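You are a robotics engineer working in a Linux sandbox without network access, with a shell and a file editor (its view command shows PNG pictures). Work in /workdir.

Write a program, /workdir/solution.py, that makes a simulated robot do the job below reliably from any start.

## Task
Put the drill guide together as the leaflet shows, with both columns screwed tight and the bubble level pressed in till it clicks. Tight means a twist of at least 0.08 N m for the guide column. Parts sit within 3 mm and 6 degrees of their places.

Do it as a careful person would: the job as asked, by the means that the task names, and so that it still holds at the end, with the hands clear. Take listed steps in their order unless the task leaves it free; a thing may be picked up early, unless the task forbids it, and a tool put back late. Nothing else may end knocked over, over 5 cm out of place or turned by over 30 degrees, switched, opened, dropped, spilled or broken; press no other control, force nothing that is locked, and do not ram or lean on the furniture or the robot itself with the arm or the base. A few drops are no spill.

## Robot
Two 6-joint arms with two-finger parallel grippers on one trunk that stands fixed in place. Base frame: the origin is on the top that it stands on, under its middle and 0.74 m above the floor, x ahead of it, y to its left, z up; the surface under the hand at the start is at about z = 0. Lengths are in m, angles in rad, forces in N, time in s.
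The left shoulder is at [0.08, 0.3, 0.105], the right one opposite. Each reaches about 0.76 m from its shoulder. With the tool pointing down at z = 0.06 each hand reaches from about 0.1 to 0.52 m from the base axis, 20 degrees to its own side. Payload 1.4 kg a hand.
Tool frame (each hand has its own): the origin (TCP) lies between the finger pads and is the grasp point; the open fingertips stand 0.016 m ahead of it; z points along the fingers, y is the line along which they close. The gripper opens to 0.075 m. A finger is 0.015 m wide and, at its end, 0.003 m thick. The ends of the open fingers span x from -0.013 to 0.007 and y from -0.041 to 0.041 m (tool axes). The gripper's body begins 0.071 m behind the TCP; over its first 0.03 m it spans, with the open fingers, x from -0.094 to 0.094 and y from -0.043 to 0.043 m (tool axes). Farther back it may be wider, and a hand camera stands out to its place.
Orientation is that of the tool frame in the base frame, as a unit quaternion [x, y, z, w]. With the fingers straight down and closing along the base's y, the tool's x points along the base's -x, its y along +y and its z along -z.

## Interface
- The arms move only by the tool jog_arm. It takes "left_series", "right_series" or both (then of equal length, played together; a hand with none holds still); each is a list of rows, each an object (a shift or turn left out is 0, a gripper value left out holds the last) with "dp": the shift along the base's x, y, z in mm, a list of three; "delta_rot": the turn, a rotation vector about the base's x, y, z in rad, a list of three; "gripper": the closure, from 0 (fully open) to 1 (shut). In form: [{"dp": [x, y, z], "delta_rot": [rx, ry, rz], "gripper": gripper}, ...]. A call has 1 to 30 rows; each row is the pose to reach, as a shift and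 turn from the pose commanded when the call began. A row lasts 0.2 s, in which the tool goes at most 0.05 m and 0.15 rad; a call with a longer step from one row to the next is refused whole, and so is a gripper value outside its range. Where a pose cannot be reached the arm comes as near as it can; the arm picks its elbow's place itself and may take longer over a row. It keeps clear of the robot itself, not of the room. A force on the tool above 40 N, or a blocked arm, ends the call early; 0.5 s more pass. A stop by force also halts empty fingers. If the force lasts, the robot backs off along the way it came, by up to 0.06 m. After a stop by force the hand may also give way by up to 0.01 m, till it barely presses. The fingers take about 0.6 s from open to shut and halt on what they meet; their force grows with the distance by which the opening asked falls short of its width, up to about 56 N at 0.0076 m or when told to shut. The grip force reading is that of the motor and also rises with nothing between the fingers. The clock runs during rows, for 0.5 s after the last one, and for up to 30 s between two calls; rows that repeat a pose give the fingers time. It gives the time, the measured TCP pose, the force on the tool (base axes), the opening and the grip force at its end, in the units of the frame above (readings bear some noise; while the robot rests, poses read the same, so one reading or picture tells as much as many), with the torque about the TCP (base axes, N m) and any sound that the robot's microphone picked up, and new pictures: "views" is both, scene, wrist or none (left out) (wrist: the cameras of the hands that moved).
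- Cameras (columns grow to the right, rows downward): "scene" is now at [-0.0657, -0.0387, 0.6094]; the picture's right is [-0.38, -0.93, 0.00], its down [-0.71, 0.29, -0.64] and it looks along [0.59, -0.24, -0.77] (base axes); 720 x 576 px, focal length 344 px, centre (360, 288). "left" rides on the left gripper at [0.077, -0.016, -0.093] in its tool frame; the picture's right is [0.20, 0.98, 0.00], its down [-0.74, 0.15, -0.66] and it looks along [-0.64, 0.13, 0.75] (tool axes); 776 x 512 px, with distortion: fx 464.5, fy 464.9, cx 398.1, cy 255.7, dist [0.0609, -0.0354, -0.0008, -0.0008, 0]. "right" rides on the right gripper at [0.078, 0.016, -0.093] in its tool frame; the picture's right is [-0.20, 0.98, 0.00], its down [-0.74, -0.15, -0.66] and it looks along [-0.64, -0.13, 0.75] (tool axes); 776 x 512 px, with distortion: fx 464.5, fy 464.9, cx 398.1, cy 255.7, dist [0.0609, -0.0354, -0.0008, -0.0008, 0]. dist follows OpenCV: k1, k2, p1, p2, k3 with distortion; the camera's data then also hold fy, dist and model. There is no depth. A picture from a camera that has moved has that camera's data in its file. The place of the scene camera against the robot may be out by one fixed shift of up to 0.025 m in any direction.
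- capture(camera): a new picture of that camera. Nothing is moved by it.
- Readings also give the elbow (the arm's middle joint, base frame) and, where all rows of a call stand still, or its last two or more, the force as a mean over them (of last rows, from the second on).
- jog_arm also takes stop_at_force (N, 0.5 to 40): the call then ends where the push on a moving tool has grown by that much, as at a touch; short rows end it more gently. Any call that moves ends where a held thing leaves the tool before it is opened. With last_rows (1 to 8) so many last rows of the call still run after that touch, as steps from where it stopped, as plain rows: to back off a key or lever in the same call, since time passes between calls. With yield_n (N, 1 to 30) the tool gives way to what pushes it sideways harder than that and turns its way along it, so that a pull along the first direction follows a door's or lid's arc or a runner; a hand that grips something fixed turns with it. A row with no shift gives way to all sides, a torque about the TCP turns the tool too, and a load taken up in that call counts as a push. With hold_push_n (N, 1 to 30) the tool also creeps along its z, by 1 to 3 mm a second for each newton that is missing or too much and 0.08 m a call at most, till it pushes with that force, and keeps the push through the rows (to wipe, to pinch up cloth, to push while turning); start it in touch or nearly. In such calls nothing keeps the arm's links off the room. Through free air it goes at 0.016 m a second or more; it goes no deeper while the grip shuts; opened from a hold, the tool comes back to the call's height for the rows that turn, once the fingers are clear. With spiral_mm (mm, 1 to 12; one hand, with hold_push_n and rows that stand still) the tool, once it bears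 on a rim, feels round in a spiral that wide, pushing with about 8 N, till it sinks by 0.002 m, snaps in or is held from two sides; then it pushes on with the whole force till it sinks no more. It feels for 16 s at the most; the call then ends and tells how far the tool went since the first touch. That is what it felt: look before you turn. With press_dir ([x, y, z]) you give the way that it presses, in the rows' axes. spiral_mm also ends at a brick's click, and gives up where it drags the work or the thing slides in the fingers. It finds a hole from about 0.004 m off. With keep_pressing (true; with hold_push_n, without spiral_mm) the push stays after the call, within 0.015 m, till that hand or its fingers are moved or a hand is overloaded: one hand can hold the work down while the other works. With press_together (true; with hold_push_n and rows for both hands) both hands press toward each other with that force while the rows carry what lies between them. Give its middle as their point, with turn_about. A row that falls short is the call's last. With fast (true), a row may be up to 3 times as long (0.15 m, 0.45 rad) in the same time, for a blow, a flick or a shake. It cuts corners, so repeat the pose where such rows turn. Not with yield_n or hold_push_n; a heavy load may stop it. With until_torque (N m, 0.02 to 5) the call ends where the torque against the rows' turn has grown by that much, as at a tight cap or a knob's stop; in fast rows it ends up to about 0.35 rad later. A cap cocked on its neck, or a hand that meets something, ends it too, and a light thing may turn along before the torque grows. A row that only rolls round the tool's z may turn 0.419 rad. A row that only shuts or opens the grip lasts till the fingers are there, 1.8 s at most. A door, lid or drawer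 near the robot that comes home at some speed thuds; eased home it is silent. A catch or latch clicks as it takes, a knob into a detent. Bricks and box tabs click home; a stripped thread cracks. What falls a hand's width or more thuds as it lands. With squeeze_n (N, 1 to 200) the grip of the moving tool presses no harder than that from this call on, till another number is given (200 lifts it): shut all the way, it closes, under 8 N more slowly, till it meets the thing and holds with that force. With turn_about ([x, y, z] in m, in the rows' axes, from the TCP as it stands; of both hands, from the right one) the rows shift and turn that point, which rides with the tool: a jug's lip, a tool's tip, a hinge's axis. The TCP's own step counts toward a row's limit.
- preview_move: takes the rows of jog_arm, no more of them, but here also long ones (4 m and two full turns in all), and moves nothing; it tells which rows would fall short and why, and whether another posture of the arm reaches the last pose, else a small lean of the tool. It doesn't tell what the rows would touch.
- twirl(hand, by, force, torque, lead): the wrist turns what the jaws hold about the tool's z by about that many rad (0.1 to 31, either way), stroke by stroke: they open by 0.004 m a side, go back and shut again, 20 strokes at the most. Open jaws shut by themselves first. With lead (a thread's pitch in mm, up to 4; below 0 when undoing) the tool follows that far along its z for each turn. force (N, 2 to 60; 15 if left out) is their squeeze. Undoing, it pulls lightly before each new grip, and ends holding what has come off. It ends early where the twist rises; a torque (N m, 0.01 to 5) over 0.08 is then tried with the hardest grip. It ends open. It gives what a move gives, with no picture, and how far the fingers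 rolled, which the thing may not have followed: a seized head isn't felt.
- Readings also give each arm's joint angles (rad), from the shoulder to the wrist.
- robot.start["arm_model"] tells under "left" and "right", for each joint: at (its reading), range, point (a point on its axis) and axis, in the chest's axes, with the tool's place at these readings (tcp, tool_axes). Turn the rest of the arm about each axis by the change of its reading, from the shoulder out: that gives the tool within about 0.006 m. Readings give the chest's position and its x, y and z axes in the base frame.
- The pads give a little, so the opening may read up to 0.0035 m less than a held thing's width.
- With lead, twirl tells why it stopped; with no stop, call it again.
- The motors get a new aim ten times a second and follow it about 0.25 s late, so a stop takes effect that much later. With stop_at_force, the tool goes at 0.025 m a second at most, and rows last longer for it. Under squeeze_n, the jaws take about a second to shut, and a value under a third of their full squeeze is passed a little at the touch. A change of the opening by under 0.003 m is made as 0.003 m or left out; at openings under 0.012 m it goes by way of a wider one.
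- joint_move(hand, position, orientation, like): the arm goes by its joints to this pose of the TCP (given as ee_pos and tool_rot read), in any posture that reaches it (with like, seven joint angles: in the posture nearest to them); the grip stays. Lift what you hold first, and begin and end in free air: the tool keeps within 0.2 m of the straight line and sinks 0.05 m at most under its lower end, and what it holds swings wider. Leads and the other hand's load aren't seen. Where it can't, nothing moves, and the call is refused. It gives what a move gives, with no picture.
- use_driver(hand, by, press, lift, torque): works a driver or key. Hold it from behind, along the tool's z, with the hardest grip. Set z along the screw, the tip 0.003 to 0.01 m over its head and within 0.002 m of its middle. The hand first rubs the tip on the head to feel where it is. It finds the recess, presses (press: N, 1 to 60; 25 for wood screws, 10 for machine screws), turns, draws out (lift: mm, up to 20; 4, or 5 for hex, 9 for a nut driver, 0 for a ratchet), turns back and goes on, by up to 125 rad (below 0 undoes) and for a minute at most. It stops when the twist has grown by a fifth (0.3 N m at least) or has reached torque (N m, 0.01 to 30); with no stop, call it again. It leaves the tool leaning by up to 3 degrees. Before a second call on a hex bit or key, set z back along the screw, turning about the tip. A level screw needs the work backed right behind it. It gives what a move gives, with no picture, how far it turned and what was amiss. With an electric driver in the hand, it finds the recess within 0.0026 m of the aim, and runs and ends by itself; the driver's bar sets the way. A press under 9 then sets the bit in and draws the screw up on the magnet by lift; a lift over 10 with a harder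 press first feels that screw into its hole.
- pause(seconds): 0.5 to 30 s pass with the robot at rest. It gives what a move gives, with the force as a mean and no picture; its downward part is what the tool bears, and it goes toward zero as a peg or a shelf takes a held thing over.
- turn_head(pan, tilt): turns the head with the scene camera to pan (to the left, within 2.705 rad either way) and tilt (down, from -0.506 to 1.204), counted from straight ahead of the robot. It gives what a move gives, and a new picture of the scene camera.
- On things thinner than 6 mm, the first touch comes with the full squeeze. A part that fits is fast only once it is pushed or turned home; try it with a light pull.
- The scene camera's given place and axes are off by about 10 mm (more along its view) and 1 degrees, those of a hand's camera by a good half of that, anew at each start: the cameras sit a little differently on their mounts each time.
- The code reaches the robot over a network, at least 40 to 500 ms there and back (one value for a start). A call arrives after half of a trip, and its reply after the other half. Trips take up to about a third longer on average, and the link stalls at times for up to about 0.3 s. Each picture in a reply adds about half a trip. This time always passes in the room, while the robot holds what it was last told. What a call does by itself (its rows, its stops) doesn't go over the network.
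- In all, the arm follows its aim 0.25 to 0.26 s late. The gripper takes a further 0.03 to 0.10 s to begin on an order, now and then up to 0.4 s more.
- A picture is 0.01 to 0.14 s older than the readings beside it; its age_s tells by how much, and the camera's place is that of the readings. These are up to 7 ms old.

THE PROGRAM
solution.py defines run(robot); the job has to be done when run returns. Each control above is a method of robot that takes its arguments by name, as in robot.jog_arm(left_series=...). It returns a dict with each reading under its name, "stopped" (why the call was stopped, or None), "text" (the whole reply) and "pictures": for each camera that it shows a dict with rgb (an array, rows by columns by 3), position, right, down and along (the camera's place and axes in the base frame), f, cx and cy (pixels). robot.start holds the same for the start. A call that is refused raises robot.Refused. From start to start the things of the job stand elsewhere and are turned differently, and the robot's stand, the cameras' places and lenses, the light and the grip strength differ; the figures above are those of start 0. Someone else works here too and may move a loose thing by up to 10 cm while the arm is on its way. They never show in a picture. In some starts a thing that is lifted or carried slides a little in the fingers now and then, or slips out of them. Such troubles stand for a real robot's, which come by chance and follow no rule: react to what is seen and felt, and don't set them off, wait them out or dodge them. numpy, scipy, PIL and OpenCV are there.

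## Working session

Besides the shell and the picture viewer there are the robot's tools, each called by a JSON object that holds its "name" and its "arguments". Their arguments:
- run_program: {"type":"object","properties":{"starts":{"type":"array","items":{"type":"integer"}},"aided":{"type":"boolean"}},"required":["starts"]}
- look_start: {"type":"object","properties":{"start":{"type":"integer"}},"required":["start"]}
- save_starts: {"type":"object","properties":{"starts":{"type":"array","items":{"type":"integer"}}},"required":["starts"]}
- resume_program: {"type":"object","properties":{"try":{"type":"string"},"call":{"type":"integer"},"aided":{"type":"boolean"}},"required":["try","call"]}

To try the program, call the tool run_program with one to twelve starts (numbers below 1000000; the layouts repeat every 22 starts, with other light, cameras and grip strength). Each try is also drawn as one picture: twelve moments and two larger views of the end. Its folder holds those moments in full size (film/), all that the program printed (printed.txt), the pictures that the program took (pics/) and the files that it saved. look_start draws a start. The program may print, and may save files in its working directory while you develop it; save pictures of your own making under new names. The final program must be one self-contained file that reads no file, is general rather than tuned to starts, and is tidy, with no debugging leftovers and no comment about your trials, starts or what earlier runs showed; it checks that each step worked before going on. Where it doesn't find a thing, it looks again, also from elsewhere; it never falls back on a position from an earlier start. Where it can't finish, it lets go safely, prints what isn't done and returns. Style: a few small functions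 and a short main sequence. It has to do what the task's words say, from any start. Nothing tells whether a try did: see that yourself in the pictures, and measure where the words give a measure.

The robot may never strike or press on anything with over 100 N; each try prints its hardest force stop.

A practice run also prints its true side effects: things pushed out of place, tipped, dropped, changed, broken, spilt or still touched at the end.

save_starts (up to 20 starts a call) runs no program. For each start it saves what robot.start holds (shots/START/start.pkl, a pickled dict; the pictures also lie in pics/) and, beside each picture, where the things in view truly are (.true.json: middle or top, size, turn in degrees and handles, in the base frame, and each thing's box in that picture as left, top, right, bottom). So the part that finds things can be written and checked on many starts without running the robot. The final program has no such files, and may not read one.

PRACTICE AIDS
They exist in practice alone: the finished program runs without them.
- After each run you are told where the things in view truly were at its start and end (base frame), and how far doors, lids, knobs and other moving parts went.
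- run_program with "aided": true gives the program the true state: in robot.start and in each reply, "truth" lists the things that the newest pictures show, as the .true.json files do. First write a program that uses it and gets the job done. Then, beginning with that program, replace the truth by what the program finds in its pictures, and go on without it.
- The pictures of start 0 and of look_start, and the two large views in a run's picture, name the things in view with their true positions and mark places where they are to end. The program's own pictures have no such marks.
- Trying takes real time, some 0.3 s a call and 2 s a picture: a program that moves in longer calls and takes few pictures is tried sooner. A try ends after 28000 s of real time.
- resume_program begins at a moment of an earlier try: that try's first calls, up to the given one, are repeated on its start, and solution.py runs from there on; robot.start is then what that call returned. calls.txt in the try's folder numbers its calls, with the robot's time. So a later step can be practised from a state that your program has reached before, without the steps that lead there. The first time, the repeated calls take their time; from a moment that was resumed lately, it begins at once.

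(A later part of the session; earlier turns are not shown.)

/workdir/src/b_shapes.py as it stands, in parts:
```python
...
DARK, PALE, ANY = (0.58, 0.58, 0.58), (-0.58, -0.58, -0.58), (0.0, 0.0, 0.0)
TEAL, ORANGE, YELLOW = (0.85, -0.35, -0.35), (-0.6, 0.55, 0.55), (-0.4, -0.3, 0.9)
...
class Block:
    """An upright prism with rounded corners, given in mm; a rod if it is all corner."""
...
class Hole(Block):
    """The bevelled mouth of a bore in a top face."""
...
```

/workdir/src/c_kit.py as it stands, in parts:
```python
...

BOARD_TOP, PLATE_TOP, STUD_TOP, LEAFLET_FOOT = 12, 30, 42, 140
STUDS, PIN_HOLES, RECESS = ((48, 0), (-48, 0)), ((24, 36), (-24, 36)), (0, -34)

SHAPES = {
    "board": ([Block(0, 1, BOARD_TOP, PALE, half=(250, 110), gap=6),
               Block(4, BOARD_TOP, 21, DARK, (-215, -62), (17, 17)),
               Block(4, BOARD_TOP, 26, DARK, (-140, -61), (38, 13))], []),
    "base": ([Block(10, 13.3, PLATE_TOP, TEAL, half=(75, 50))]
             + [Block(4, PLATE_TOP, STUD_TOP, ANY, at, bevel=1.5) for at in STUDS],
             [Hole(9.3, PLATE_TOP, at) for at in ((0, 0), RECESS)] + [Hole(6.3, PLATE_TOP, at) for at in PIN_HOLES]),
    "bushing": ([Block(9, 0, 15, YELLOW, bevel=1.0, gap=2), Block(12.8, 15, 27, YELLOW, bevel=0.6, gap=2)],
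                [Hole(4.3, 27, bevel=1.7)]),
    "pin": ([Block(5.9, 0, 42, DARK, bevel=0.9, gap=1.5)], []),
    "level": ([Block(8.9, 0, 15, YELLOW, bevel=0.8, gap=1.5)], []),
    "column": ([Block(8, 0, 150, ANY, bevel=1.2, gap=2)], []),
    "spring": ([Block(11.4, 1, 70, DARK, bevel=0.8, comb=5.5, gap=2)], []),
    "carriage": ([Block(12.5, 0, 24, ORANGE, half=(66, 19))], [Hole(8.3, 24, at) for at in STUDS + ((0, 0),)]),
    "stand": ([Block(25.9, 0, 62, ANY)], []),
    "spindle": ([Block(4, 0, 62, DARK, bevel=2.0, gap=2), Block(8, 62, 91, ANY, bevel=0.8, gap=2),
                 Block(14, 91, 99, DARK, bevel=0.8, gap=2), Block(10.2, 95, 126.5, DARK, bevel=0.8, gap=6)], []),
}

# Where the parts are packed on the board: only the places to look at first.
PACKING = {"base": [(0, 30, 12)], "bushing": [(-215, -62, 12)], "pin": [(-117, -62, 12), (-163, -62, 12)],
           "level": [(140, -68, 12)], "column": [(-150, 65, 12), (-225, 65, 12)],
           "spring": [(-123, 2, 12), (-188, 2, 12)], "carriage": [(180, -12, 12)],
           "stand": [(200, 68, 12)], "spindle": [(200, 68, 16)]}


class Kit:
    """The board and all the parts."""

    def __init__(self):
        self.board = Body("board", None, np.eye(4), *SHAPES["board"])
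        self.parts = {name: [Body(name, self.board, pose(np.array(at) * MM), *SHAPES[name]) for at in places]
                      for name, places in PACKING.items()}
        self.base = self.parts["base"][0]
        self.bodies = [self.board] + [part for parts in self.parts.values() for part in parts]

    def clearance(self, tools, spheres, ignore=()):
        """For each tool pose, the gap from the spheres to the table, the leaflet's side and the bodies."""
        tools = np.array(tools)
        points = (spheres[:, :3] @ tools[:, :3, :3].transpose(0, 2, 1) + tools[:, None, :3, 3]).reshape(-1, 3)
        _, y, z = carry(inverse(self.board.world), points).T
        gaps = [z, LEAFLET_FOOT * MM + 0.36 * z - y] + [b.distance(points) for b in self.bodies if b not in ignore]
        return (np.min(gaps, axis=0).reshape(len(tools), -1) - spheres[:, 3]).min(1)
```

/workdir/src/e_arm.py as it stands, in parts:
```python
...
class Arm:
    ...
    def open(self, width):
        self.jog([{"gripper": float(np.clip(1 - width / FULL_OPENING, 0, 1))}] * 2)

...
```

```bash
cd /workdir && cat dev/dbg.py dev/x1.py dev/x2.py dev/x3.py dev/env.py dev/held.py dev/moves.py dev/mont.py; ls runs | tail -30; ls start0/pics shots/0 shots/0/pics
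```

```text
# ======================= dev harness =======================
import pickle, os, time, sys
np.set_printoptions(linewidth=220,suppress=True,precision=2)
LOG=[]; NPIC=[0]; OUT=[]
def say(*a):
    OUT.append(' '.join(str(x) for x in a))
def overlay(view,bodies,others=None,z=1):
    im=(255*(view.rgb[:,:,::-1].clip(0,255)/255.)**0.7).astype(np.uint8)
    if z!=1: im=cv2.resize(im,None,fx=z,fy=z,interpolation=cv2.INTER_CUBIC)
    for b in bodies:
        rows=view.outline(b,[o for o in (others or bodies) if o.blocks])
        if not len(rows): continue
        px,n,_=view.pixels(b,rows); f,_,w=view.match(b,rows,2); e=np.abs(((f-px)*n).sum(1))
        for u,ok in zip(px,(e<1.2)&(w>.1)): cv2.circle(im,tuple(np.int32(np.round(((u+.5)*z-.5)*16))),14,(0,255,0) if ok else (0,0,255),-1,cv2.LINE_AA,4)
    return im[::-1,::-1].copy()
def fmt(T): return f"{np.round(T[:3,3]*1000,1)} r{np.round(rotvec(T[:3,:3])/DEG,1)}"
class Spy:
    def __init__(s,robot): s._r=robot; s.start=robot.start; s.Refused=robot.Refused; s.n=0
    def __getattr__(s,name):
        f=getattr(s._r,name)
        def call(**kw):
            r=f(**kw); s.n+=1
            if name=='capture': NPIC[0]+=1; s.truth=r.get('truth'); return r
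            if 'right_ee_pos' not in r: say(f'  [{s.n}] {name}',r['text']); return r
            extra=[l for l in r['text'].split('\n') if not l.startswith(('left_','right_','chest','head','time_s','right joints','stops so'))]
            rows=kw.get('right_series'); d=''
            if rows: d=f"n{len(rows)} dp{np.round(rows[-1].get('dp',[0,0,0]),1)} dr{np.round(np.array(rows[-1].get('delta_rot',[0,0,0]))/DEG,1)}"+(f" g{rows[-1]['gripper']:.2f}" if 'gripper' in rows[-1] else '')
            o={k:(np.round(v,3) if not isinstance(v,str) else v) for k,v in kw.items() if k!='right_series'}
            say(f"  [{s.n}] t{r['time_s']:.0f} {name if name!='jog_arm' else ''}{d} {' '.join(f'{k}={v}' for k,v in o.items())} -> {np.round(np.array(r['right_ee_pos'])*1000,1)} F{np.array(r['right_wrist_force'])} M{np.array(r['right_moment'])} w{r['right_width']*1000:.1f} gf{r['right_finger_force']}",*(['>>']+extra if extra else []))
            return r
        return call
def record(view,arm,kit,tag,before=None):
    bodies=kit.bodies
    im=overlay(view,bodies+[arm.fingers]); cv2.putText(im,f'{NPIC[0]} {tag}',(5,25),0,0.7,(0,255,255),2)
    cv2.imwrite(f'v{NPIC[0]:03d}.jpg',im,[cv2.IMWRITE_JPEG_QUALITY,85])
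    LOG.append(dict(n=NPIC[0],tag=tag,before=before,after=state(arm,kit),read=arm.read,q=arm.angles,w=arm.fingers.width,truth=getattr(arm.robot,'truth',None)))
    say(f"  pic{NPIC[0]} {tag} tcp{np.round(arm.tool.world[:3,3]*1000,1)} off{np.round(arm.offset*1000,1)} sk{np.round(rotvec(arm.skew)/DEG,1)} "+' '.join(f"{b.name[:4]}{c}/{h:.2f}" for b,(c,h) in view.support.items() if c>=10))
def state(arm,kit):
    al=kit.bodies+[arm.tool,arm.camera,CELL[0].pads]
    return [(b.name,al.index(b.parent) if b.parent else None,b.local.copy()) for b in al]
def finish():
    open('trace.txt','w').write('\n'.join(OUT)+'\n'); pickle.dump(LOG,open('log.pkl','wb'))
TAG=['']; CELL=[None]
_look=Cell.look
def look(s,*a,tag='',**k):
    CELL[0]=s; b=state(s.arm,s.kit); t=time.process_time(); v=_look(s,*a,**k); record(v,s.arm,s.kit,tag or TAG[0],b)
    if s.held: say('     held',fmt(inverse(s.kit.base.world)@s.held.world),'d',fmt(inverse(s.grasp)@s.pads.local),tr(s.arm.robot,s.held.name))
    for p in (k.get('doubts') or {}):
        if p is not s.held: say('     ',p.name,fmt(inverse(s.kit.base.world)@p.world),tr(s.arm.robot,p.name))
    return v
Cell.look=look
def tr(robot,*names):
    t=getattr(robot,'truth',None) or []
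    if isinstance(t,dict): t=t.get('things',[])
    return ' | '.join(f"{x['name'][-8:]} {np.round(np.array(x['centre'])*1000,1)} y{x['yaw']} t{x.get('tilt')}" for x in t if any(n in x['name'] for n in names))
def restore(robot,no,run,pic):
    now=robot.start; st=pickle.load(open(f'/workdir/shots/{no}/start.pkl','rb')); robot.start=st
    c=Cell(robot); e=[e for e in pickle.load(open(f'/workdir/runs/{run}/log.pkl','rb')) if e['n']<=pic][-1]
    al=c.kit.bodies+[c.arm.tool,c.arm.camera,c.pads]
    for b,(n,par,loc) in zip(al,e['after']):
        b.parent=al[par] if par is not None else None; b.local=loc
        if b.parent is c.pads: c.held=b
    c.grasp=c.pads.local.copy()
    c.arm.read=e['read']; c.arm.learn(); c.arm.take(now); NPIC[0]=pic
    return c
def _wrap(name):
    f=globals()[name]
    def g(*a,**k):
        t=time.process_time(); 
        if not name.startswith('best'): say('==',name,*[x.name if isinstance(x,Body) else x for x in a[1:] if isinstance(x,(Body,tuple))]); TAG[0]=name
        r=f(*a,**k)
        if name=='best_grasp': T=a[1].world@r; say('   grasp az',round(np.arctan2(T[1,2],T[0,2])/DEG),'lean',round(np.arccos(-T[2,2])/DEG),'cpu',round(time.process_time()-t,1))
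        if name=='best_yaw': say('      yaw',np.round(r[0],2),np.round(r[1]/DEG))
        return r
    globals()[name]=g
for _n in ('pick','insert','let_go','press_level','screw','best_grasp','best_yaw'): _wrap(_n)
_route=Cell.route
def route(s,goal):
    t=time.process_time(); r=_route(s,goal); say('   route',[np.round(p[:3,3]*1000) for p in r],'cpu',round(time.process_time()-t,1)); return r
Cell.route=route
def run(robot):
    t0=time.time()
    try: assemble(Cell(Spy(robot)))
    except Trouble as t: say('TROUBLE',t); print(t)
    finally: finish(); print('real',round(time.time()-t0),'cpu',round(time.process_time()),'pics',NPIC[0])
def run(robot):
    try:
        c=restore(Spy(robot),3,'017_start3',32); a=c.arm; pin=c.held; seat=Seat((24,36),30,16,16)
        def goal(h,dx=0,dy=0): return pose((dx*MM,dy*MM,0))@seated(c,seat,h)@inverse(c.in_hand())
        a.jog([{}]*2,hold_push_n=4,spiral_mm=3,press_dir=[0,0,-1]); c.look()
        for dx,dy in ((0,2),(2,0),(0,-2.5),(-2,-2)):
            a.move(goal(34)); c.look()
            for k in range(2): a.move(goal(32.5,dx,dy),stride=.004); c.look()
            a.move(goal(26,dx,dy),stride=.004,stop_at_force=15); c.look()
            a.jog([{}]*2,hold_push_n=4,spiral_mm=3,press_dir=[0,0,-1]); c.look()
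    except Trouble as t: say('TROUBLE',t); print(t)
    finally: finish()
import glob,pickle,numpy as np,sys
exec(''.join(open(f).read() for f in sorted(glob.glob('/workdir/src/[a-z]_*.py')) if not f.endswith('z_main.py')))
np.set_printoptions(linewidth=220,suppress=True,precision=2)
def load_start(n): return pickle.load(open(f'/workdir/shots/{n}/start.pkl','rb'))
import json,os,copy
sys.path.insert(0,'/workdir/dev'); from mont import mont
exec(open('/workdir/dev/dbg.py').read())
def run_dir(r): return sorted(glob.glob(f'/workdir/runs/{r}*'))[0]
def pics_of(r): return [f for f in sorted(glob.glob(run_dir(r)+'/pics/*_right.json'))]
def load_pic(f):
    p=json.load(open(f)); p['rgb']=cv2.imread(f[:-5]+'.png')[:,:,::-1].copy(); return p
def replay(r,n,which='after',f=None):
    "kit, tool, view for logged picture n of run r"
    e=[e for e in pickle.load(open(run_dir(r)+'/log.pkl','rb')) if e['n']==n][-1]
    kit=Kit(); tool=Body('tool'); cam=Body('camera',tool); fing=Fingers('fingers',tool); fing.width=e['w']
    al=kit.bodies+[tool,cam,Body('pads',tool)]
    for b,(nm,par,loc) in zip(al,e[which]): b.parent=al[par] if par is not None else None; b.local=loc
    fs=pics_of(r); first=min(x['n'] for x in pickle.load(open(run_dir(r)+'/log.pkl','rb')))
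    return kit,tool,View(load_pic(fs[n if first<4 else n-first+(len(fs)>0 and fs[0].endswith('000_right.json'))]),cam,fing),e
def crop(view,bodies,others,P,size=140,z=4,plain=False):
    im=overlay(view,[] if plain else bodies,others,z); u=(view.project(carry(inverse(view.camera.world),P))+.5)*z
    u=np.array([im.shape[1],im.shape[0]])-u; h=size*z//2
    return cv2.getRectSubPix(im,(2*h,2*h),tuple(map(float,u)))
# estimated minus true centre of the held part, in the base's frame (true base pose from the log)
exec(open('/workdir/dev/env.py').read())
H=dict(bushing=13.5,pin=21,level=7.5,column=75,spring=35,carriage=12,spindle=63.2)
KEY=dict(bushing='bushing',pin='fence pin',level='level',column='column',spring='spring',carriage='carriage',spindle='spindle')
def things(e):
    t=e['truth'] or []
    return t.get('things',[]) if isinstance(t,dict) else t
for d in sorted(glob.glob(f'/workdir/runs/{sys.argv[1]}*')):
    L=pickle.load(open(d+'/log.pkl','rb')); kit=Kit(); tool=Body('tool'); pads=Body('pads',tool); al=kit.bodies+[tool,Body('camera',tool),pads]
    TB=None; cur=None; print(d[14:],end='')
    for e in L:
        for b,(nm,par,loc) in zip(al,e['after']): b.parent=al[par] if par is not None else None; b.local=loc
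        for x in things(e):
            if x['name']=='drill guide parts board': TB=upright(*x['centre'][:2],0,x['yaw']*DEG)
        held=[b for b in kit.bodies if b.parent is pads]
        if not held or TB is None: cur=None; continue
        b=held[0]; est=carry(TB@inverse(kit.board.world)@b.world,np.array([0,0,H[b.name]*MM]))
        c=[x for x in things(e) if KEY[b.name] in x['name']]
        if not c: continue
        x=min(c,key=lambda x:np.linalg.norm(x['centre']-est))
        if cur is not b: print(f'\n  {e["n"]} {b.name}',end=' '); cur=b
        err=(est-x['centre'])*1000; tilt=np.arccos(min(1,b.world[2,2]))/DEG
        print(f"({err[0]:.0f},{err[1]:.0f},{err[2]:.1f}|{tilt:.0f}/{x['tilt']})",end='')
    print()
# true changes of things that are not in the hand
import pickle,sys,glob,numpy as np
for d in sorted(glob.glob(f'/workdir/runs/{sys.argv[1]}*')):
    try: L=pickle.load(open(d+'/log.pkl','rb'))
    except Exception: continue
    last={}; out=[]
    for e in L:
        t=e['truth'] or []
        if isinstance(t,dict): t=t.get('things',[])
        for x in t:
            n=x['name']
            if not any(k in n for k in ('base','board','stand','leaflet')) or 'battery' in n or 'circuit' in n: continue
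            p=np.r_[np.array(x['centre'])*1000,x['yaw']]
            if n in last and (np.abs(p-last[n])>=[2,2,2,2]).any(): out.append(f"{e['n']}{e['tag']}:{n.split()[-1]}{(p-last[n]).astype(int)}"); last[n]=p
            last.setdefault(n,p)
    print(d[14:],*out)
import cv2,numpy as np,sys
def mont(ims,cols,scale=1.0):
    h=max(i.shape[0] for i in ims); w=max(i.shape[1] for i in ims)
    rows=(len(ims)+cols-1)//cols
    M=np.zeros((rows*h,cols*w,3),np.uint8)
    for k,i in enumerate(ims):
        r,c=divmod(k,cols); M[r*h:r*h+i.shape[0],c*w:c*w+i.shape[1]]=i
    if scale!=1: M=cv2.resize(M,None,fx=scale,fy=scale,interpolation=cv2.INTER_AREA if scale<1 else cv2.INTER_CUBIC)
    return M
if __name__=='__main__':
    out=sys.argv[1]; cols=int(sys.argv[2]); sc=float(sys.argv[3])
    ims=[]
    for f in sys.argv[4:]:
        i=cv2.imread(f); cv2.putText(i,f[-28:],(5,20),0,0.6,(0,255,255),2); ims.append(i)
    cv2.imwrite(out,mont(ims,cols,sc))
003_start0
004_start17
005_start15
005_start2
005_start3
005_start39
005_start6
006_start17
007_start17
008_start17
009_start17
010_start17
011_start17
012_start17
013_start17
014_start17
015_start17
016_start17
017_start0
017_start1
017_start2
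017_start3
017_start4
017_start5
018_start3
shots/0:
pics
start.pkl

shots/0/pics:
000_left.json
000_left.png
000_left.true.json
000_right.json
000_right.png
000_right.true.json
000_scene.json
000_scene.png
000_scene.true.json

start0/pics:
000_left.json
000_left.png
000_right.json
000_right.png
000_scene.json
000_scene.png
```

View /workdir/start0/pics/000_scene.png

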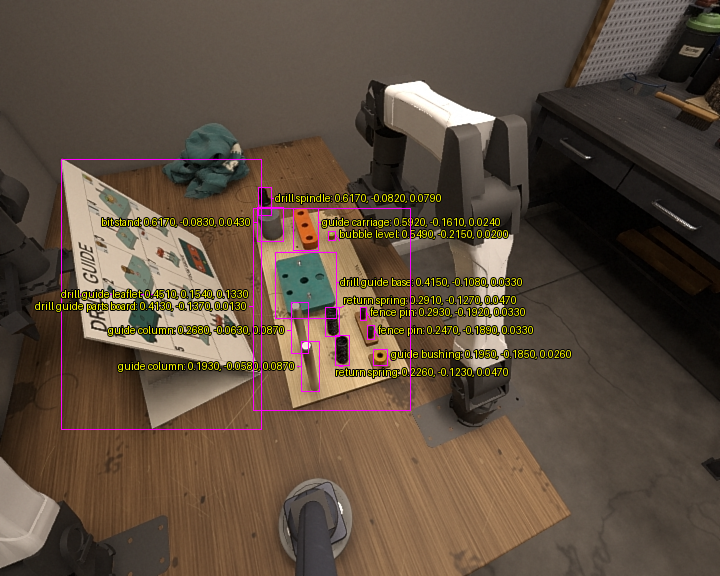

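```bash
cd /workdir && python - <<'E'
import re
s=open('src/c_kit.py').read()
a=s.index('SHAPES = {'); b=s.index('class Kit')
new='''SHAPES = {
    "board": ([Block(0, 1.4, BOARD_TOP, PALE, half=(250, 110), gap=6),
               Block(3.2, BOARD_TOP, 19.9, DARK, (-215, -62), (17, 17)),
               Block(3.2, BOARD_TOP, 25.7, DARK, (-140, -62), (38, 13))], []),
    "base": ([Block(10.3, 14.4, PLATE_TOP, TEAL, half=(75, 50))]
             + [Block(4, PLATE_TOP, STUD_TOP, ANY, at, bevel=0.9) for at in STUDS],
             [Hole(9.4, PLATE_TOP, at, 0.5) for at in ((0, 0), RECESS)]
             + [Hole(6.25, PLATE_TOP, at, 0.5) for at in PIN_HOLES]),
    "bushing": ([Block(9, 0, 15, YELLOW, bevel=1.0, gap=2), Block(12.85, 15, 27.2, YELLOW, bevel=0.8, gap=2)],
                [Hole(4.5, 27.2, bevel=1.75)]),
    "pin": ([Block(5.9, 0, 42.2, DARK, bevel=1.15, gap=1.5)], []),
    "level": ([Block(8.9, 0, 15.4, YELLOW, bevel=0.9, gap=1.5)], []),
    "column": ([Block(8, 0, 150.2, ANY, bevel=0.5, gap=2)], []),
    "spring": ([Block(11.4, 0.6, 69.6, DARK, bevel=0.8, comb=5.5, gap=2)], []),
    "carriage": ([Block(12.6, 0.3, 24, ORANGE, half=(66, 19))], [Hole(8.4, 24, at, 1.3) for at in STUDS + ((0, 0),)]),
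    "stand": ([Block(25.9, 0, 62, ANY)], []),
    "spindle": ([Block(4, 0, 62, DARK, bevel=2.0, gap=2), Block(8, 62, 91, ANY, bevel=0.8, gap=2),
                 Block(14, 91, 99, DARK, bevel=0.8, gap=2), Block(10.2, 95, 126.5, DARK, bevel=0.8, gap=6)], []),
}

# Where the parts are packed on the board: only the places to look at first.
PACKING = {"base": [(0, 30, 12)], "bushing": [(-215, -62, 12)], "pin": [(-117, -62, 12), (-163, -62, 12)],
           "level": [(140, -68, 12)], "column": [(-150, 65, 12), (-225, 65, 12)],
           "spring": [(-123, 2, 12), (-188, 2, 12)], "carriage": [(180, -12, 12)],
           "stand": [(200, 68, 12)], "spindle": [(200, 68, 16)]}


'''
s=s[:a]+new+s[b:]
s=s.replace("BOARD_TOP, PLATE_TOP, STUD_TOP, LEAFLET_FOOT = 12, 30, 42, 140","BOARD_TOP, PLATE_TOP, STUD_TOP, LEAFLET_FOOT = 12, 30.1, 41.7, 140")
open('src/c_kit.py','w').write(s)
E
cut -c1-210 runs/017_start2/trace.txt | sed -n 1,110p
```

```text
  [1] t3 n10 dp[ 1.9 78.1 -0.9] dr[ 5.  -9.2 60.1]  -> [ 399.9 -221.1  128.7] F[ 0.8 -0.2 -0.3] M[ 0.02  0.   -0.03] w75.0 gf0.0
  [2] t4 n5 dp[10.1 91.1 -8.7] dr[ 0.1 -0.2 20. ]  -> [ 409.4 -129.1  121.8] F[-3.1 -1.8 -1.5] M[ 0.03 -0.01  0.02] w75.0 gf0.2
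  pic3  tcp[ 408.8 -128.5  123.7] off[-0.6  0.6  1.9] sk[-1.8 -1.7  0.9] boar45/1.00 base257/0.90 carr119/1.00 stan84/1.00 spin41/0.41
  [6] t8 n4 dp[-59.4 -30.9  -3.7] dr[-3.   2.7  4.6]  -> [ 351.1 -159.9  116.7] F[ 0.9 -0.2  1.6] M[0.01 0.06 0.02] w75.0 gf0.0
  pic4  tcp[ 351.9 -159.8  118.6] off[0.8 0.1 1.9] sk[-1.7 -1.6  0.9] boar15/0.93 base339/0.86 colu40/0.97 spri110/0.87 spri25/0.88 carr49/0.98 stan36/1.00
  [8] t10 n5 dp[-91.5 -20.3   1.4] dr[-0.3 -0.5  0.5]  -> [ 260.1 -179.8  118.8] F[-0.2  0.9  0. ] M[0.03 0.03 0.03] w75.0 gf0.1
  pic5  tcp[ 260.  -177.1  120.9] off[-0.1  2.7  2.1] sk[-1.4 -1.9  0.1] boar63/0.73 base248/0.74 pin51/0.75 pin15/1.00 colu146/0.91 spri110/0.87 spri88/0.81
== pick bushing Seat(at=(0, 0), mouth=30, rest=15, home=15)
      yaw 0.95 70.0
      yaw 0.9 70.0
      yaw 0.86 70.0
  [10] preview_move every row is in reach
   grasp az 0 lean 5 cpu 0.9
  [11] t13 n2 dp[0 0 0] dr[0. 0. 0.] g0.43  -> [ 259.7 -179.8  118.7] F[-0.5  0.1 -0.2] M[ 0.02 -0.01  0.01] w43.0 gf0.1
   route [array([ 181., -217.,  109.]), array([ 152., -203.,   76.])] cpu 0.1
  [12] t16 n10 dp[-79.  -37.5 -12.2] dr[ -1.6   1.5 -56.3]  -> [ 180.4 -217.2  106.9] F[ 1.4  0.6 -0.4] M[ 0.03 -0.01  0.01] w43.0 gf0.1
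  [13] t18 n6 dp[-28.   13.4 -33.1] dr[ -1.    1.5 -29.5]  -> [ 152.  -203.5   74.2] F[0.8 0.3 1.6] M[ 0.02  0.01 -0.01] w43.0 gf0.0
  pic6 pick tcp[ 151.5 -202.7   74.3] off[-0.5  0.8  0.1] sk[-1.4 -2.   0.6] boar261/0.60 bush68/0.87 pin49/0.98 pin53/0.85 colu69/1.00 colu20/0.90 spri34/0.65
  [15] t19 n3 dp[ 17.5  -0.3 -14.5] dr[-0.2 -0.3  0.1]  -> [ 169.8 -204.5   59.1] F[-0.6 -0.1  1.1] M[0.01 0.01 0.  ] w43.0 gf0.0
  pic7 pick tcp[ 168.8 -203.2   59. ] off[-1.   1.3 -0.1] sk[-1.5 -2.   0.9] boar250/0.54 bush68/0.84 pin49/0.98 pin53/0.79 colu40/0.95 spri46/0.65
  [17] t21 n3 dp[ 15.9   0.3 -14.6] dr[0.3 0.1 0.1]  -> [ 185.3 -205.8   44.5] F[-0.2 -0.7  1.1] M[-0.03  0.01 -0.01] w43.0 gf0.0
  pic8 pick tcp[ 184.4 -205.2   45.1] off[-0.9  0.6  0.6] sk[-1.6 -1.7  0.8] boar211/0.46 base22/1.00 bush68/0.66 pin48/0.98 pin53/0.70 colu17/1.00 spri65/0.75
  [19] t24 n4 dp[0 0 0] dr[0. 0. 0.] g1.00 squeeze_n=30 -> [ 185.  -204.6   44.6] F[ 0.5  0.4 -1.2] M[0.01 0.02 0.01] w24.6 gf29.4
  pic9 pick tcp[ 184.2 -204.4   45. ] off[-0.8  0.2  0.4] sk[-1.5 -1.5  0.6] boar124/0.54 base50/0.98 bush43/0.72 pin22/1.00 pin31/0.81 colu19/1.00 spri89/0.74
      bushing [-215.6  -93.1    0.2] r[ 0.2 -0.1 -0. ]  bushing [ 190. -205.   26.] y1.0 t1
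  [21] t25 n4 dp[ 0.  0. 25.] dr[0. 0. 0.]  -> [ 185.1 -204.5   69. ] F[ 0.1  0.1 -2.2] M[ 0.02 -0.02  0.01] w24.6 gf29.2
  pic10 pick tcp[ 183.9 -204.2   69.8] off[-1.2  0.3  0.8] sk[-1.5 -1.5  0.8] boar129/0.60 base112/0.88 bush62/0.65 pin28/0.96 pin32/0.84 colu43/0.98 spri101/0.79
     held [-215.8  -93.5   25.3] r[0.3 0.  0.5] d [-0.   0.  -0.2] r[-0.1  0.1  0. ]  bushing [ 189. -205.   50.] y1.0 t1
== insert bushing Seat(at=(0, 0), mouth=30, rest=15, home=15)
      yaw 0.94 70.0
   route [array([ 207., -192.,  112.]), array([ 316., -174.,  142.]), array([ 403., -117.,   93.])] cpu 0.4
  [23] t28 n5 dp[23.4 12.2 42. ] dr[ 0.5 -0.7 23.7]  -> [ 209.8 -192.2  111.1] F[-1.  -1.1 -2.5] M[ 0.03 -0.01 -0.01] w24.6 gf29.1
  [24] t30 n6 dp[107.2  17.7  29.7] dr[0.4 0.1 6.5]  -> [ 316.  -174.8  140.3] F[-1.9 -0.1 -1.4] M[-0.02 -0.01  0.  ] w24.6 gf29.2
  [25] t32 n7 dp[ 88.   57.9 -48.6] dr[ 0.8 -1.  39.5]  -> [ 403.7 -117.1   92.9] F[-2.5 -1.4 -0.4] M[ 0.   -0.02 -0.01] w24.6 gf29.3
  pic11 insert tcp[ 404.6 -118.9   94.4] off[ 0.9 -1.8  1.5] sk[-1.7 -1.6  0.7] boar30/0.93 base231/0.82 bush62/0.82 carr106/0.98 stan76/1.00 spin38/0.32
     held [ 2.9 -3.1 49.9] r[-0.5  0.2 69.4] d [ 0.  -0.  -0.2] r[-0.  -0.1  0. ]  bushing [ 407. -115.   75.] y70.0 t1
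  [27] t34 n4 dp[ -2.8   2.8 -16.9] dr[0.6 0.1 0.6]  -> [ 401.1 -113.7   75.6] F[-4.1 -2.7 -2.1] M[-0.03 -0.02 -0.02] w24.6 gf29.8
  pic12 insert tcp[ 401.7 -114.9   77.3] off[ 0.6 -1.2  1.7] sk[-2.  -1.7  0.6] boar26/0.96 base242/0.80 bush61/0.64 carr60/0.98 stan57/1.00 spin21/0.38
     held [ 0.1  1.2 32.8] r[ 0.   0.2 70.2] d [-0.1 -0.  -0.3] r[-0.   0.1  0. ]  bushing [ 404. -111.   58.] y71.0 t1
  [29] t35 n2 dp[-0.1 -0.7  0.1] dr[ 0.1 -0.1 -0.1]  -> [ 401.3 -114.4   75.4] F[ 1.7 -0.1  0.1] M[-0.03  0.04  0.01] w24.6 gf29.4
  pic13 insert tcp[ 401.1 -115.2   76.7] off[-0.2 -0.8  1.3] sk[-2.  -1.5  0.7] boar25/0.92 base240/0.80 bush61/0.61 carr60/1.00 stan55/1.00 spin20/0.35
     held [-0.5  0.8 32.3] r[-0.1  0.4 70.1] d [-0.  -0.  -0.4] r[ 0.   0.1 -0. ]  bushing [ 404. -111.   58.] y71.0 t1
  [31] t36 n2 dp[ 0.2 -0.6  0.4] dr[ 0.1 -0.2 -0.1]  -> [ 401.1 -114.8   75.6] F[ 2.2  1.2 -0.2] M[0.   0.01 0.  ] w24.6 gf29.0
  pic14 insert tcp[ 400.8 -115.4   76.8] off[-0.3 -0.6  1.2] sk[-2.  -1.5  0.7] boar25/0.84 base238/0.80 bush61/0.62 carr60/1.00 stan57/1.00 spin20/0.35
     held [-0.7  0.8 32.3] r[-0.   0.  70.1] d [-0.1 -0.  -0.3] r[-0.  0.  0.]  bushing [ 404. -111.   58.] y71.0 t0
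  [33] t38 n2 dp[ 0.4 -0.5  0.4] dr[ 0.   0.  -0.1]  -> [ 401.4 -115.6   75.8] F[ 1.4  1.2 -0.1] M[-0.05  0.01 -0.02] w24.6 gf29.0
  pic15 insert tcp[ 401.  -115.8   76.8] off[-0.4 -0.2  1. ] sk[-2.  -1.6  0.9] boar25/0.84 base239/0.78 bush61/0.57 carr61/1.00 stan57/1.00 spin20/0.35
     held [-0.4  0.3 32.4] r[-0.  -0.  70.2] d [-0.1 -0.  -0.3] r[ 0.  0. -0.]  bushing [ 404. -112.   58.] y71.0 t0
  [35] t40 n4 dp[ 0.4 -0.4 -8. ] dr[ 0.   0.  -0.2] stop_at_force=15 -> [ 401.9 -116.2   69.1] F[0.5 0.8 0.2] M[0.   0.01 0.  ] w24.6 gf28.8
  pic16 insert tcp[ 401.4 -116.    70.5] off[-0.5  0.2  1.4] sk[-1.9 -1.7  0.8] boar23/0.35 base223/0.78 bush45/0.62 carr55/1.00 stan51/1.00
     held [ 0.1  0.1 26. ] r[-0.  -0.3 70.2] d [-0.1 -0.  -0.2] r[-0.  0.  0.]  bushing [ 404. -112.   51.] y71.0 t0
  [37] t42 n5 dp[ -0.   -0.1 -12.5] dr[-0.1  0.2 -0.2] stop_at_force=15 -> [ 402.2 -115.7   57.9] F[-1.9 -1.2  1.4] M[ 0.03 -0.06  0.04] w24.6 gf29.5
  pic17 insert tcp[ 401.9 -115.9   59.6] off[-0.3 -0.2  1.7] sk[-1.9 -1.6  0.8] base219/0.77 bush42/0.93 carr37/0.97 stan31/1.00
     held [ 0.3  0.1 15.2] r[ 0.2  0.1 70.1] d [-0.  -0.  -0.4] r[ 0.  -0.2 -0. ]  bushing [ 405. -112.   41.] y71.0 t1
== let_go bushing Seat(at=(0, 0), mouth=30, rest=15, home=15)
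  [39] t43 n2 dp[0 0 0] dr[0. 0. 0.] g0.43  -> [ 401.6 -115.8   57. ] F[0.6 0.9 2.6] M[-0.02 -0.04  0.01] w42.6 gf0.0
  [40] t45 n4 dp[ -6.  -16.6  17.7] dr[0. 0. 0.]  -> [ 396.9 -132.3   73.2] F[ 0.6  0.  -1.1] M[0.02 0.01 0.01] w42.8 gf0.0
  pic18 let_go tcp[ 396.5 -132.4   74.4] off[-0.4 -0.1  1.2] sk[-1.8 -1.6  0.8] boar11/1.00 base219/0.78 bush68/0.90 carr94/1.00 stan43/1.00
      bushing [ 0.  -0.  15.5] r[ 0.2  0.  70.1]  bushing [ 405. -112.   41.] y71.0 t0
  [42] t46 n4 dp[ -6.  -16.6  17.7] dr[0. 0. 0.]  -> [ 390.8 -148.7   91.2] F[1.8 1.  0.5] M[-0.01 -0.02 -0.01] w42.8 gf0.0
  pic19 let_go tcp[ 390.  -149.    92.7] off[-0.8 -0.3  1.5] sk[-1.8 -1.5  0.8] boar18/0.94 base238/0.91 bush68/0.94 carr163/1.00 stan22/1.00
      bushing [ 0.  -0.1 15.5] r[ 0.3  0.  70.1]  bushing [ 405. -112.   41.] y71.0 t0
== pick pin Seat(at=(24, 36), mouth=30, rest=16, home=16)
      yaw 0.99 80.0
      yaw 0.99 80.0
      yaw 0.99 80.0
  [44] preview_move every row is in reach
   grasp az 70 lean 15 cpu 0.9
  [45] t49 n2 dp[0 0 0] dr[0. 0. 0.] g0.60  -> [ 390.3 -149.4   90.9] F[ 0.8  1.3 -0.3] M[0.01 0.03 0.  ] w30.8 gf0.2
   route [array([ 277., -296.,   89.]), array([ 271., -242.,   76.])] cpu 0.1
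  [46] t52 n9 dp[-112.  -146.2   -3.3] dr[ 9.7 -3.5  7.3]  -> [ 279.2 -295.9   87.9] F[ 1.3  0.  -0.2] M[-0.05  0.    0.02] w30.8 gf0.0
  [47] t53 n4 dp[ -7.5  54.4 -13.4] dr[ 0.4  0.2 -7.3]  -> [ 270.6 -240.6   74.9] F[-0.5  0.6  1.2] M[0.06 0.01 0.01] w30.8 gf0.0
  pic20 pick tcp[ 268.6 -241.3   76.8] off[-2.  -0.7  1.9] sk[-2.  -1.4  0.7] boar244/0.73 base143/0.80 pin52/0.87 pin53/0.74 leve31/0.48 colu81/0.95 spri92/0.86 carr181/1.00
  [49] t55 n4 dp[  8.9  18.  -13.8] dr[-0.  -0.2 -0.5]  -> [ 279.4 -222.8   61.3] F[1.2 1.1 0.4] M[ 0.03 -0.01  0.05] w30.8 gf0.1
  pic21 pick tcp[ 278.2 -224.    62.9] off[-1.2 -1.2  1.6] sk[-2.  -1.6  0.5] boar180/0.72 base137/0.74 pin52/0.75 pin53/0.70 colu33/0.88 spri110/0.86 carr168/0.99
  [51] t57 n3 dp[  5.6  17.8 -12.4] dr[0.  0.2 0.5]  -> [ 284.1 -204.4   48.7] F[-0.4 -0.9  0.1] M[0.02 0.03 0.03] w30.8 gf0.2
  pic22 pick tcp[ 283.7 -205.5   50.9] off[-0.4 -1.1  2.2] sk[-2.1 -1.6  0.4] boar138/0.63 base135/0.63 pin53/0.72 pin52/0.62 colu15/0.87 spri90/0.82 carr113/0.97 stan13/1.00
  [53] t60 n4 dp[0 0 0] dr[0. 0. 0.] g1.00 squeeze_n=30 -> [ 284.5 -204.9   48.8] F[-0.3  0.1  0.3] M[0.01 0.03 0.01] w10.8 gf29.4
  pic23 pick tcp[ 283.7 -205.5   50.8] off[-0.8 -0.6  2. ] sk[-2.2 -1.6  0.6] boar137/0.66 base66/0.58 pin10/0.60 pin52/0.62 colu73/0.92 colu14/0.71 spri25/0.56 spri90/0.82 carr115/0.97 stan25/1.00
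      pin [-116.5  -90.8    0. ] r[-0.1 -0.1 -0.2] ence pin [ 242. -204.   33.] y0.0 t0 | ence pin [ 287. -204.   33.] y0.0 t0 |  spindle [604. -73.  79.] y0.0 t1
  [55] t62 n5 dp[ 0.  0. 30.] dr[0. 0. 0.]  -> [ 284.8 -205.3   77.6] F[ 0.7  0.2 -2.1] M[-0.01 -0.04  0.02] w10.8 gf29.0
  pic24 pick tcp[ 283.4 -205.5   79.5] off[-1.4 -0.2  1.9] sk[-2.3 -1.6  0.5] boar102/0.65 base110/0.64 pin41/0.66 pin52/0.33 colu100/0.95 colu39/0.82 spri52/0.65 spri110/0.77 carr148/1.00 stan69/1.00
     held [-117.2  -91.6   28.8] r[-0.5  0.1  0.2] d [ 0.1 -0.1 -0.1] r[ 0.1  0.4 -0. ] ence pin [ 242. -204.   33.] y0.0 t0 | ence pin [ 287. -204.   62.] y0.0 t0 |  spindle [604. -73.  79.] y0.0 t1
== insert pin Seat(at=(24, 36), mouth=30, rest=16, home=16)
      yaw 0.99 9.0
   route [array([ 281., -209.,  116.]), array([379., -87., 109.]), array([427., -81.,  99.])] cpu 0.1
  [57] t64 n3 dp[-2.1 -3.4 36.1] dr[ 0.1 -0.1  1.1]  -> [ 282.5 -209.5  113.4] F[ 0.   0.1 -1. ] M[ 0.   -0.05 -0.06] w10.8 gf29.7
  [58] t66 n8 dp[ 97.5 123.2  -5.8] dr[ 0.9 -0.5 10.5]  -> [379.8 -85.9 109. ] F[-1.6 -2.  -0.9] M[-0.03  0.   -0.01] w10.8 gf29.9
  [59] t67 n4 dp[ 48.5   5.5 -12.2] dr[-0.3  0.3 -2.9]  -> [428.6 -79.8  96.9] F[-1.2 -0.8  1. ] M[ 0.    0.05 -0.05] w10.8 gf30.0
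  pic25 insert tcp[428.2 -80.7  98.1] off[-0.4 -0.9  1.2] sk[-1.8 -1.8  0.6] boar51/0.98 base133/0.97 bush10/1.00 pin41/0.73 stan56/1.00
     held [25.9 36.4 47.3] r[-0.  -0.   9.3] d [ 0.2 -0.  -0. ] r[ 0.1  0.8 -0. ] ence pin [430. -76.  81.] y9.0 t0
  [61] t69 n3 dp[ -1.9  -0.4 -14.3] dr[ 0.   0.  -0.5]  -> [426.2 -80.1  81.7] F[1.8 1.3 0.7] M[0.01 0.01 0.  ] w10.8 gf29.9
  pic26 insert tcp[425.9 -81.7  82.2] off[-0.3 -1.6  0.5] sk[-1.8 -1.7  0.5] boar48/0.98 base131/0.89 bush30/0.87 pin41/0.56 stan49/0.98
     held [24.2 35.9 31.5] r[ 0.6 -0.1  8.8] d [ 0.1 -0.1 -0.1] r[ 0.2  0.1 -0.1] ence pin [428. -77.  65.] y9.0 t0
  [63] t70 n3 dp[-0.1  0.5 -8. ] dr[-0.6  0.   0. ] stop_at_force=15 -> [426.4 -78.6  75.4] F[-1.8 -1.3 -0.7] M[0.04 0.03 0.03] w10.8 gf29.9
  pic27 insert tcp[425.9 -80.6  76.1] off[-0.5 -2.   0.7] sk[-1.7 -1.8  0.5] boar48/0.98 base129/0.87 bush34/0.94 pin24/0.75 stan47/1.00
     held [24.5 37.  25.4] r[ 0.4 -0.1  8.4] d [ 0.1 -0.1 -0.1] r[ 0.2  0.1 -0. ] ence pin [429. -76.  59.] y8.0 t0
  [65] t72 n4 dp[ -0.4  -0.8 -10.9] dr[-0.4  0.1  0.4] stop_at_force=15 -> [426.6 -79.2  65.3] F[-0.5  1.2  0.1] M[0.01 0.05 0.  ] w10.8 gf29.5
  pic28 insert tcp[425.9 -80.3  65.9] off[-0.7 -1.1  0.6] sk[-1.6 -1.9  0.5] boar45/0.49 base121/0.83 bush48/0.71 stan38/1.00
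     held [24.3 37.3 15.2] r[0.4 0.1 8.9] d [ 0. -0.  0.] r[ 0. -0. -0.] ence pin [428. -76.  49.] y9.0 t0
== let_go pin Seat(at=(24, 36), mouth=30, rest=16, home=16)
  [67] t74 n2 dp[0 0 0] dr[0. 0. 0.] g0.60  -> [425.6 -79.4  63.9] F[2.2 0.8 0.6] M[ 0.04  0.03 -0.02] w29.8 gf0.0
  [68] t75 n4 dp[ -3.9 -20.3  14. ] dr[0. 0. 0.]  -> [422.4 -99.9  76.2] F[2.  1.7 1.2] M[ 0.03 -0.01  0.02] w29.8 gf0.1
  pic29 let_go tcp[ 421.6 -100.9   76.7] off[-0.8 -1.   0.5] sk[-1.9 -1.8  0.6] boar20/1.00 base135/0.86 bush68/0.75 pin52/0.94 carr17/0.88 stan63/1.00
      pin [24.  36.  15.9] r[-0.   0.1  8.9] ence pin [428. -76.  49.] y9.0 t0 |  spindle [604. -73.  79.] y0.0 t1
  [70] t77 n4 dp[ -3.9 -20.2  14.2] dr[0. 0. 0.]  -> [ 418.7 -120.7   91. ] F[3.  1.7 0.1] M[0.01 0.01 0.  ] w29.8 gf0.0
  pic30 let_go tcp[ 417.7 -121.6   91.7] off[-1.  -0.9  0.7] sk[-2.  -1.7  0.5] boar20/0.95 base177/0.87 bush68/0.93 pin52/0.92 carr61/0.93 stan85/1.00 spin62/0.24
      pin [24.  36.  15.8] r[-0.   0.1  8.9] ence pin [428. -76.  49.] y9.0 t0 |  spindle [604. -73.  79.] y0.0 t1
== pick pin Seat(at=(-24, 36), mouth=30, rest=16, home=16)
      yaw 0.99 80.0
```

```bash
cd /workdir && ls runs/017_start2 && ls runs/017_start2/film && python - <<'E'
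import json
t=json.load(open('shots/0/pics/000_scene.true.json'))
th=t['things'] if isinstance(t,dict) else t
for x in th: print(x)
E
```

```text
calls.txt
film
film.png
log.pkl
pics
printed.txt
solution.py
trace.txt
v003.jpg
v004.jpg
v005.jpg
v006.jpg
v007.jpg
v008.jpg
v009.jpg
v010.jpg
v011.jpg
v012.jpg
v013.jpg
v014.jpg
v015.jpg
v016.jpg
v017.jpg
v018.jpg
v019.jpg
v020.jpg
v021.jpg
v022.jpg
v023.jpg
v024.jpg
v025.jpg
v026.jpg
v027.jpg
v028.jpg
v029.jpg
v030.jpg
v031.jpg
v032.jpg
v033.jpg
v034.jpg
v035.jpg
v036.jpg
v037.jpg
v038.jpg
v039.jpg
v040.jpg
v041.jpg
v042.jpg
v043.jpg
v044.jpg
v045.jpg
v046.jpg
v047.jpg
v048.jpg
v049.jpg
v050.jpg
v051.jpg
v052.jpg
v053.jpg
v054.jpg
v055.jpg
v056.jpg
v057.jpg
v058.jpg
v059.jpg
v060.jpg
v061.jpg
v062.jpg
v063.jpg
v064.jpg
v065.jpg
v066.jpg
v067.jpg
v068.jpg
v069.jpg
v070.jpg
v071.jpg
v072.jpg
v073.jpg
v074.jpg
v075.jpg
v076.jpg
v077.jpg
v078.jpg
v079.jpg
v080.jpg
v081.jpg
v082.jpg
v083.jpg
v084.jpg
v085.jpg
v086.jpg
v087.jpg
v088.jpg
v089.jpg
v090.jpg
v091.jpg
v092.jpg
v093.jpg
v094.jpg
v095.jpg
v096.jpg
v097.jpg
v098.jpg
v099.jpg
v100.jpg
v101.jpg
v102.jpg
v103.jpg
v104.jpg
v105.jpg
v106.jpg
v107.jpg
v108.jpg
v109.jpg
v110.jpg
v111.jpg
v112.jpg
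v113.jpg
v114.jpg
v115.jpg
v116.jpg
v117.jpg
v118.jpg
00_0s.png
01_24s.png
02_60s.png
03_84s.png
04_122s.png
05_152s.png
06_215s.png
07_277s.png
08_391s.png
09_495s.png
10_655s.png
11_722s.png
{'name': 'drill guide base', 'centre': [0.415, -0.108, 0.033], 'size': [0.15, 0.1, 0.042], 'yaw': -4.0, 'tilt': 0, 'foot_top_z': [0.012, 0.054], 'box': [275, 252, 336, 318]}
{'name': 'guide bushing', 'centre': [0.195, -0.185, 0.026], 'size': [0.025, 0.025, 0.027], 'yaw': -4.0, 'tilt': 0, 'foot_top_z': [0.012, 0.039], 'box': [373, 349, 387, 365]}
{'name': 'fence pin', 'centre': [0.247, -0.189, 0.033], 'size': [0.012, 0.012, 0.042], 'yaw': -4.0, 'tilt': 0, 'foot_top_z': [0.012, 0.054], 'box': [367, 325, 374, 339]}
{'name': 'fence pin', 'centre': [0.293, -0.192, 0.033], 'size': [0.012, 0.012, 0.042], 'yaw': -4.0, 'tilt': 0, 'foot_top_z': [0.012, 0.054], 'box': [360, 307, 366, 320]}
{'name': 'return spring', 'centre': [0.226, -0.123, 0.047], 'size': [0.023, 0.023, 0.07], 'yaw': -4.0, 'tilt': 0, 'foot_top_z': [0.012, 0.082], 'box': [335, 335, 349, 365]}
{'name': 'return spring', 'centre': [0.291, -0.127, 0.047], 'size': [0.023, 0.023, 0.07], 'yaw': -4.0, 'tilt': 0, 'foot_top_z': [0.012, 0.082], 'box': [325, 307, 339, 336]}
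{'name': 'guide carriage', 'centre': [0.592, -0.161, 0.024], 'size': [0.132, 0.038, 0.024], 'yaw': -4.0, 'tilt': 0, 'foot_top_z': [0.012, 0.036], 'box': [293, 208, 318, 250]}
{'name': 'drill spindle', 'centre': [0.617, -0.082, 0.079], 'size': [0.028, 0.028, 0.126], 'yaw': -4.0, 'tilt': 1, 'foot_top_z': [0.016, 0.142], 'box': [258, 187, 271, 215]}
{'name': 'bubble level', 'centre': [0.549, -0.215, 0.02], 'size': [0.018, 0.018, 0.015], 'yaw': -4.0, 'tilt': 0, 'foot_top_z': [0.012, 0.027], 'box': [328, 231, 335, 240]}
{'name': 'guide column', 'centre': [0.193, -0.058, 0.087], 'size': [0.016, 0.016, 0.15], 'yaw': -4.0, 'tilt': 0, 'foot_top_z': [0.012, 0.162], 'box': [301, 341, 319, 391]}
{'name': 'guide column', 'centre': [0.268, -0.063, 0.087], 'size': [0.016, 0.016, 0.15], 'yaw': -4.0, 'tilt': 0, 'foot_top_z': [0.012, 0.162], 'box': [291, 302, 308, 353]}
{'name': 'drill guide leaflet', 'centre': [0.451, 0.154, 0.133], 'size': [0.42, 0.193, 0.265], 'yaw': 9.0, 'tilt': 0, 'foot_top_z': [0.0, 0.265], 'box': [61, 159, 261, 429]}
{'name': 'drill guide parts board', 'centre': [0.413, -0.137, 0.013], 'size': [0.5, 0.22, 0.026], 'yaw': -4.0, 'tilt': 0, 'foot_top_z': [0.0, 0.026], 'box': [253, 208, 410, 410]}
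{'name': 'bit stand', 'centre': [0.617, -0.083, 0.043], 'size': [0.052, 0.052, 0.062], 'yaw': -4.0, 'tilt': 0, 'foot_top_z': [0.012, 0.074], 'box': [257, 207, 283, 241]}
```

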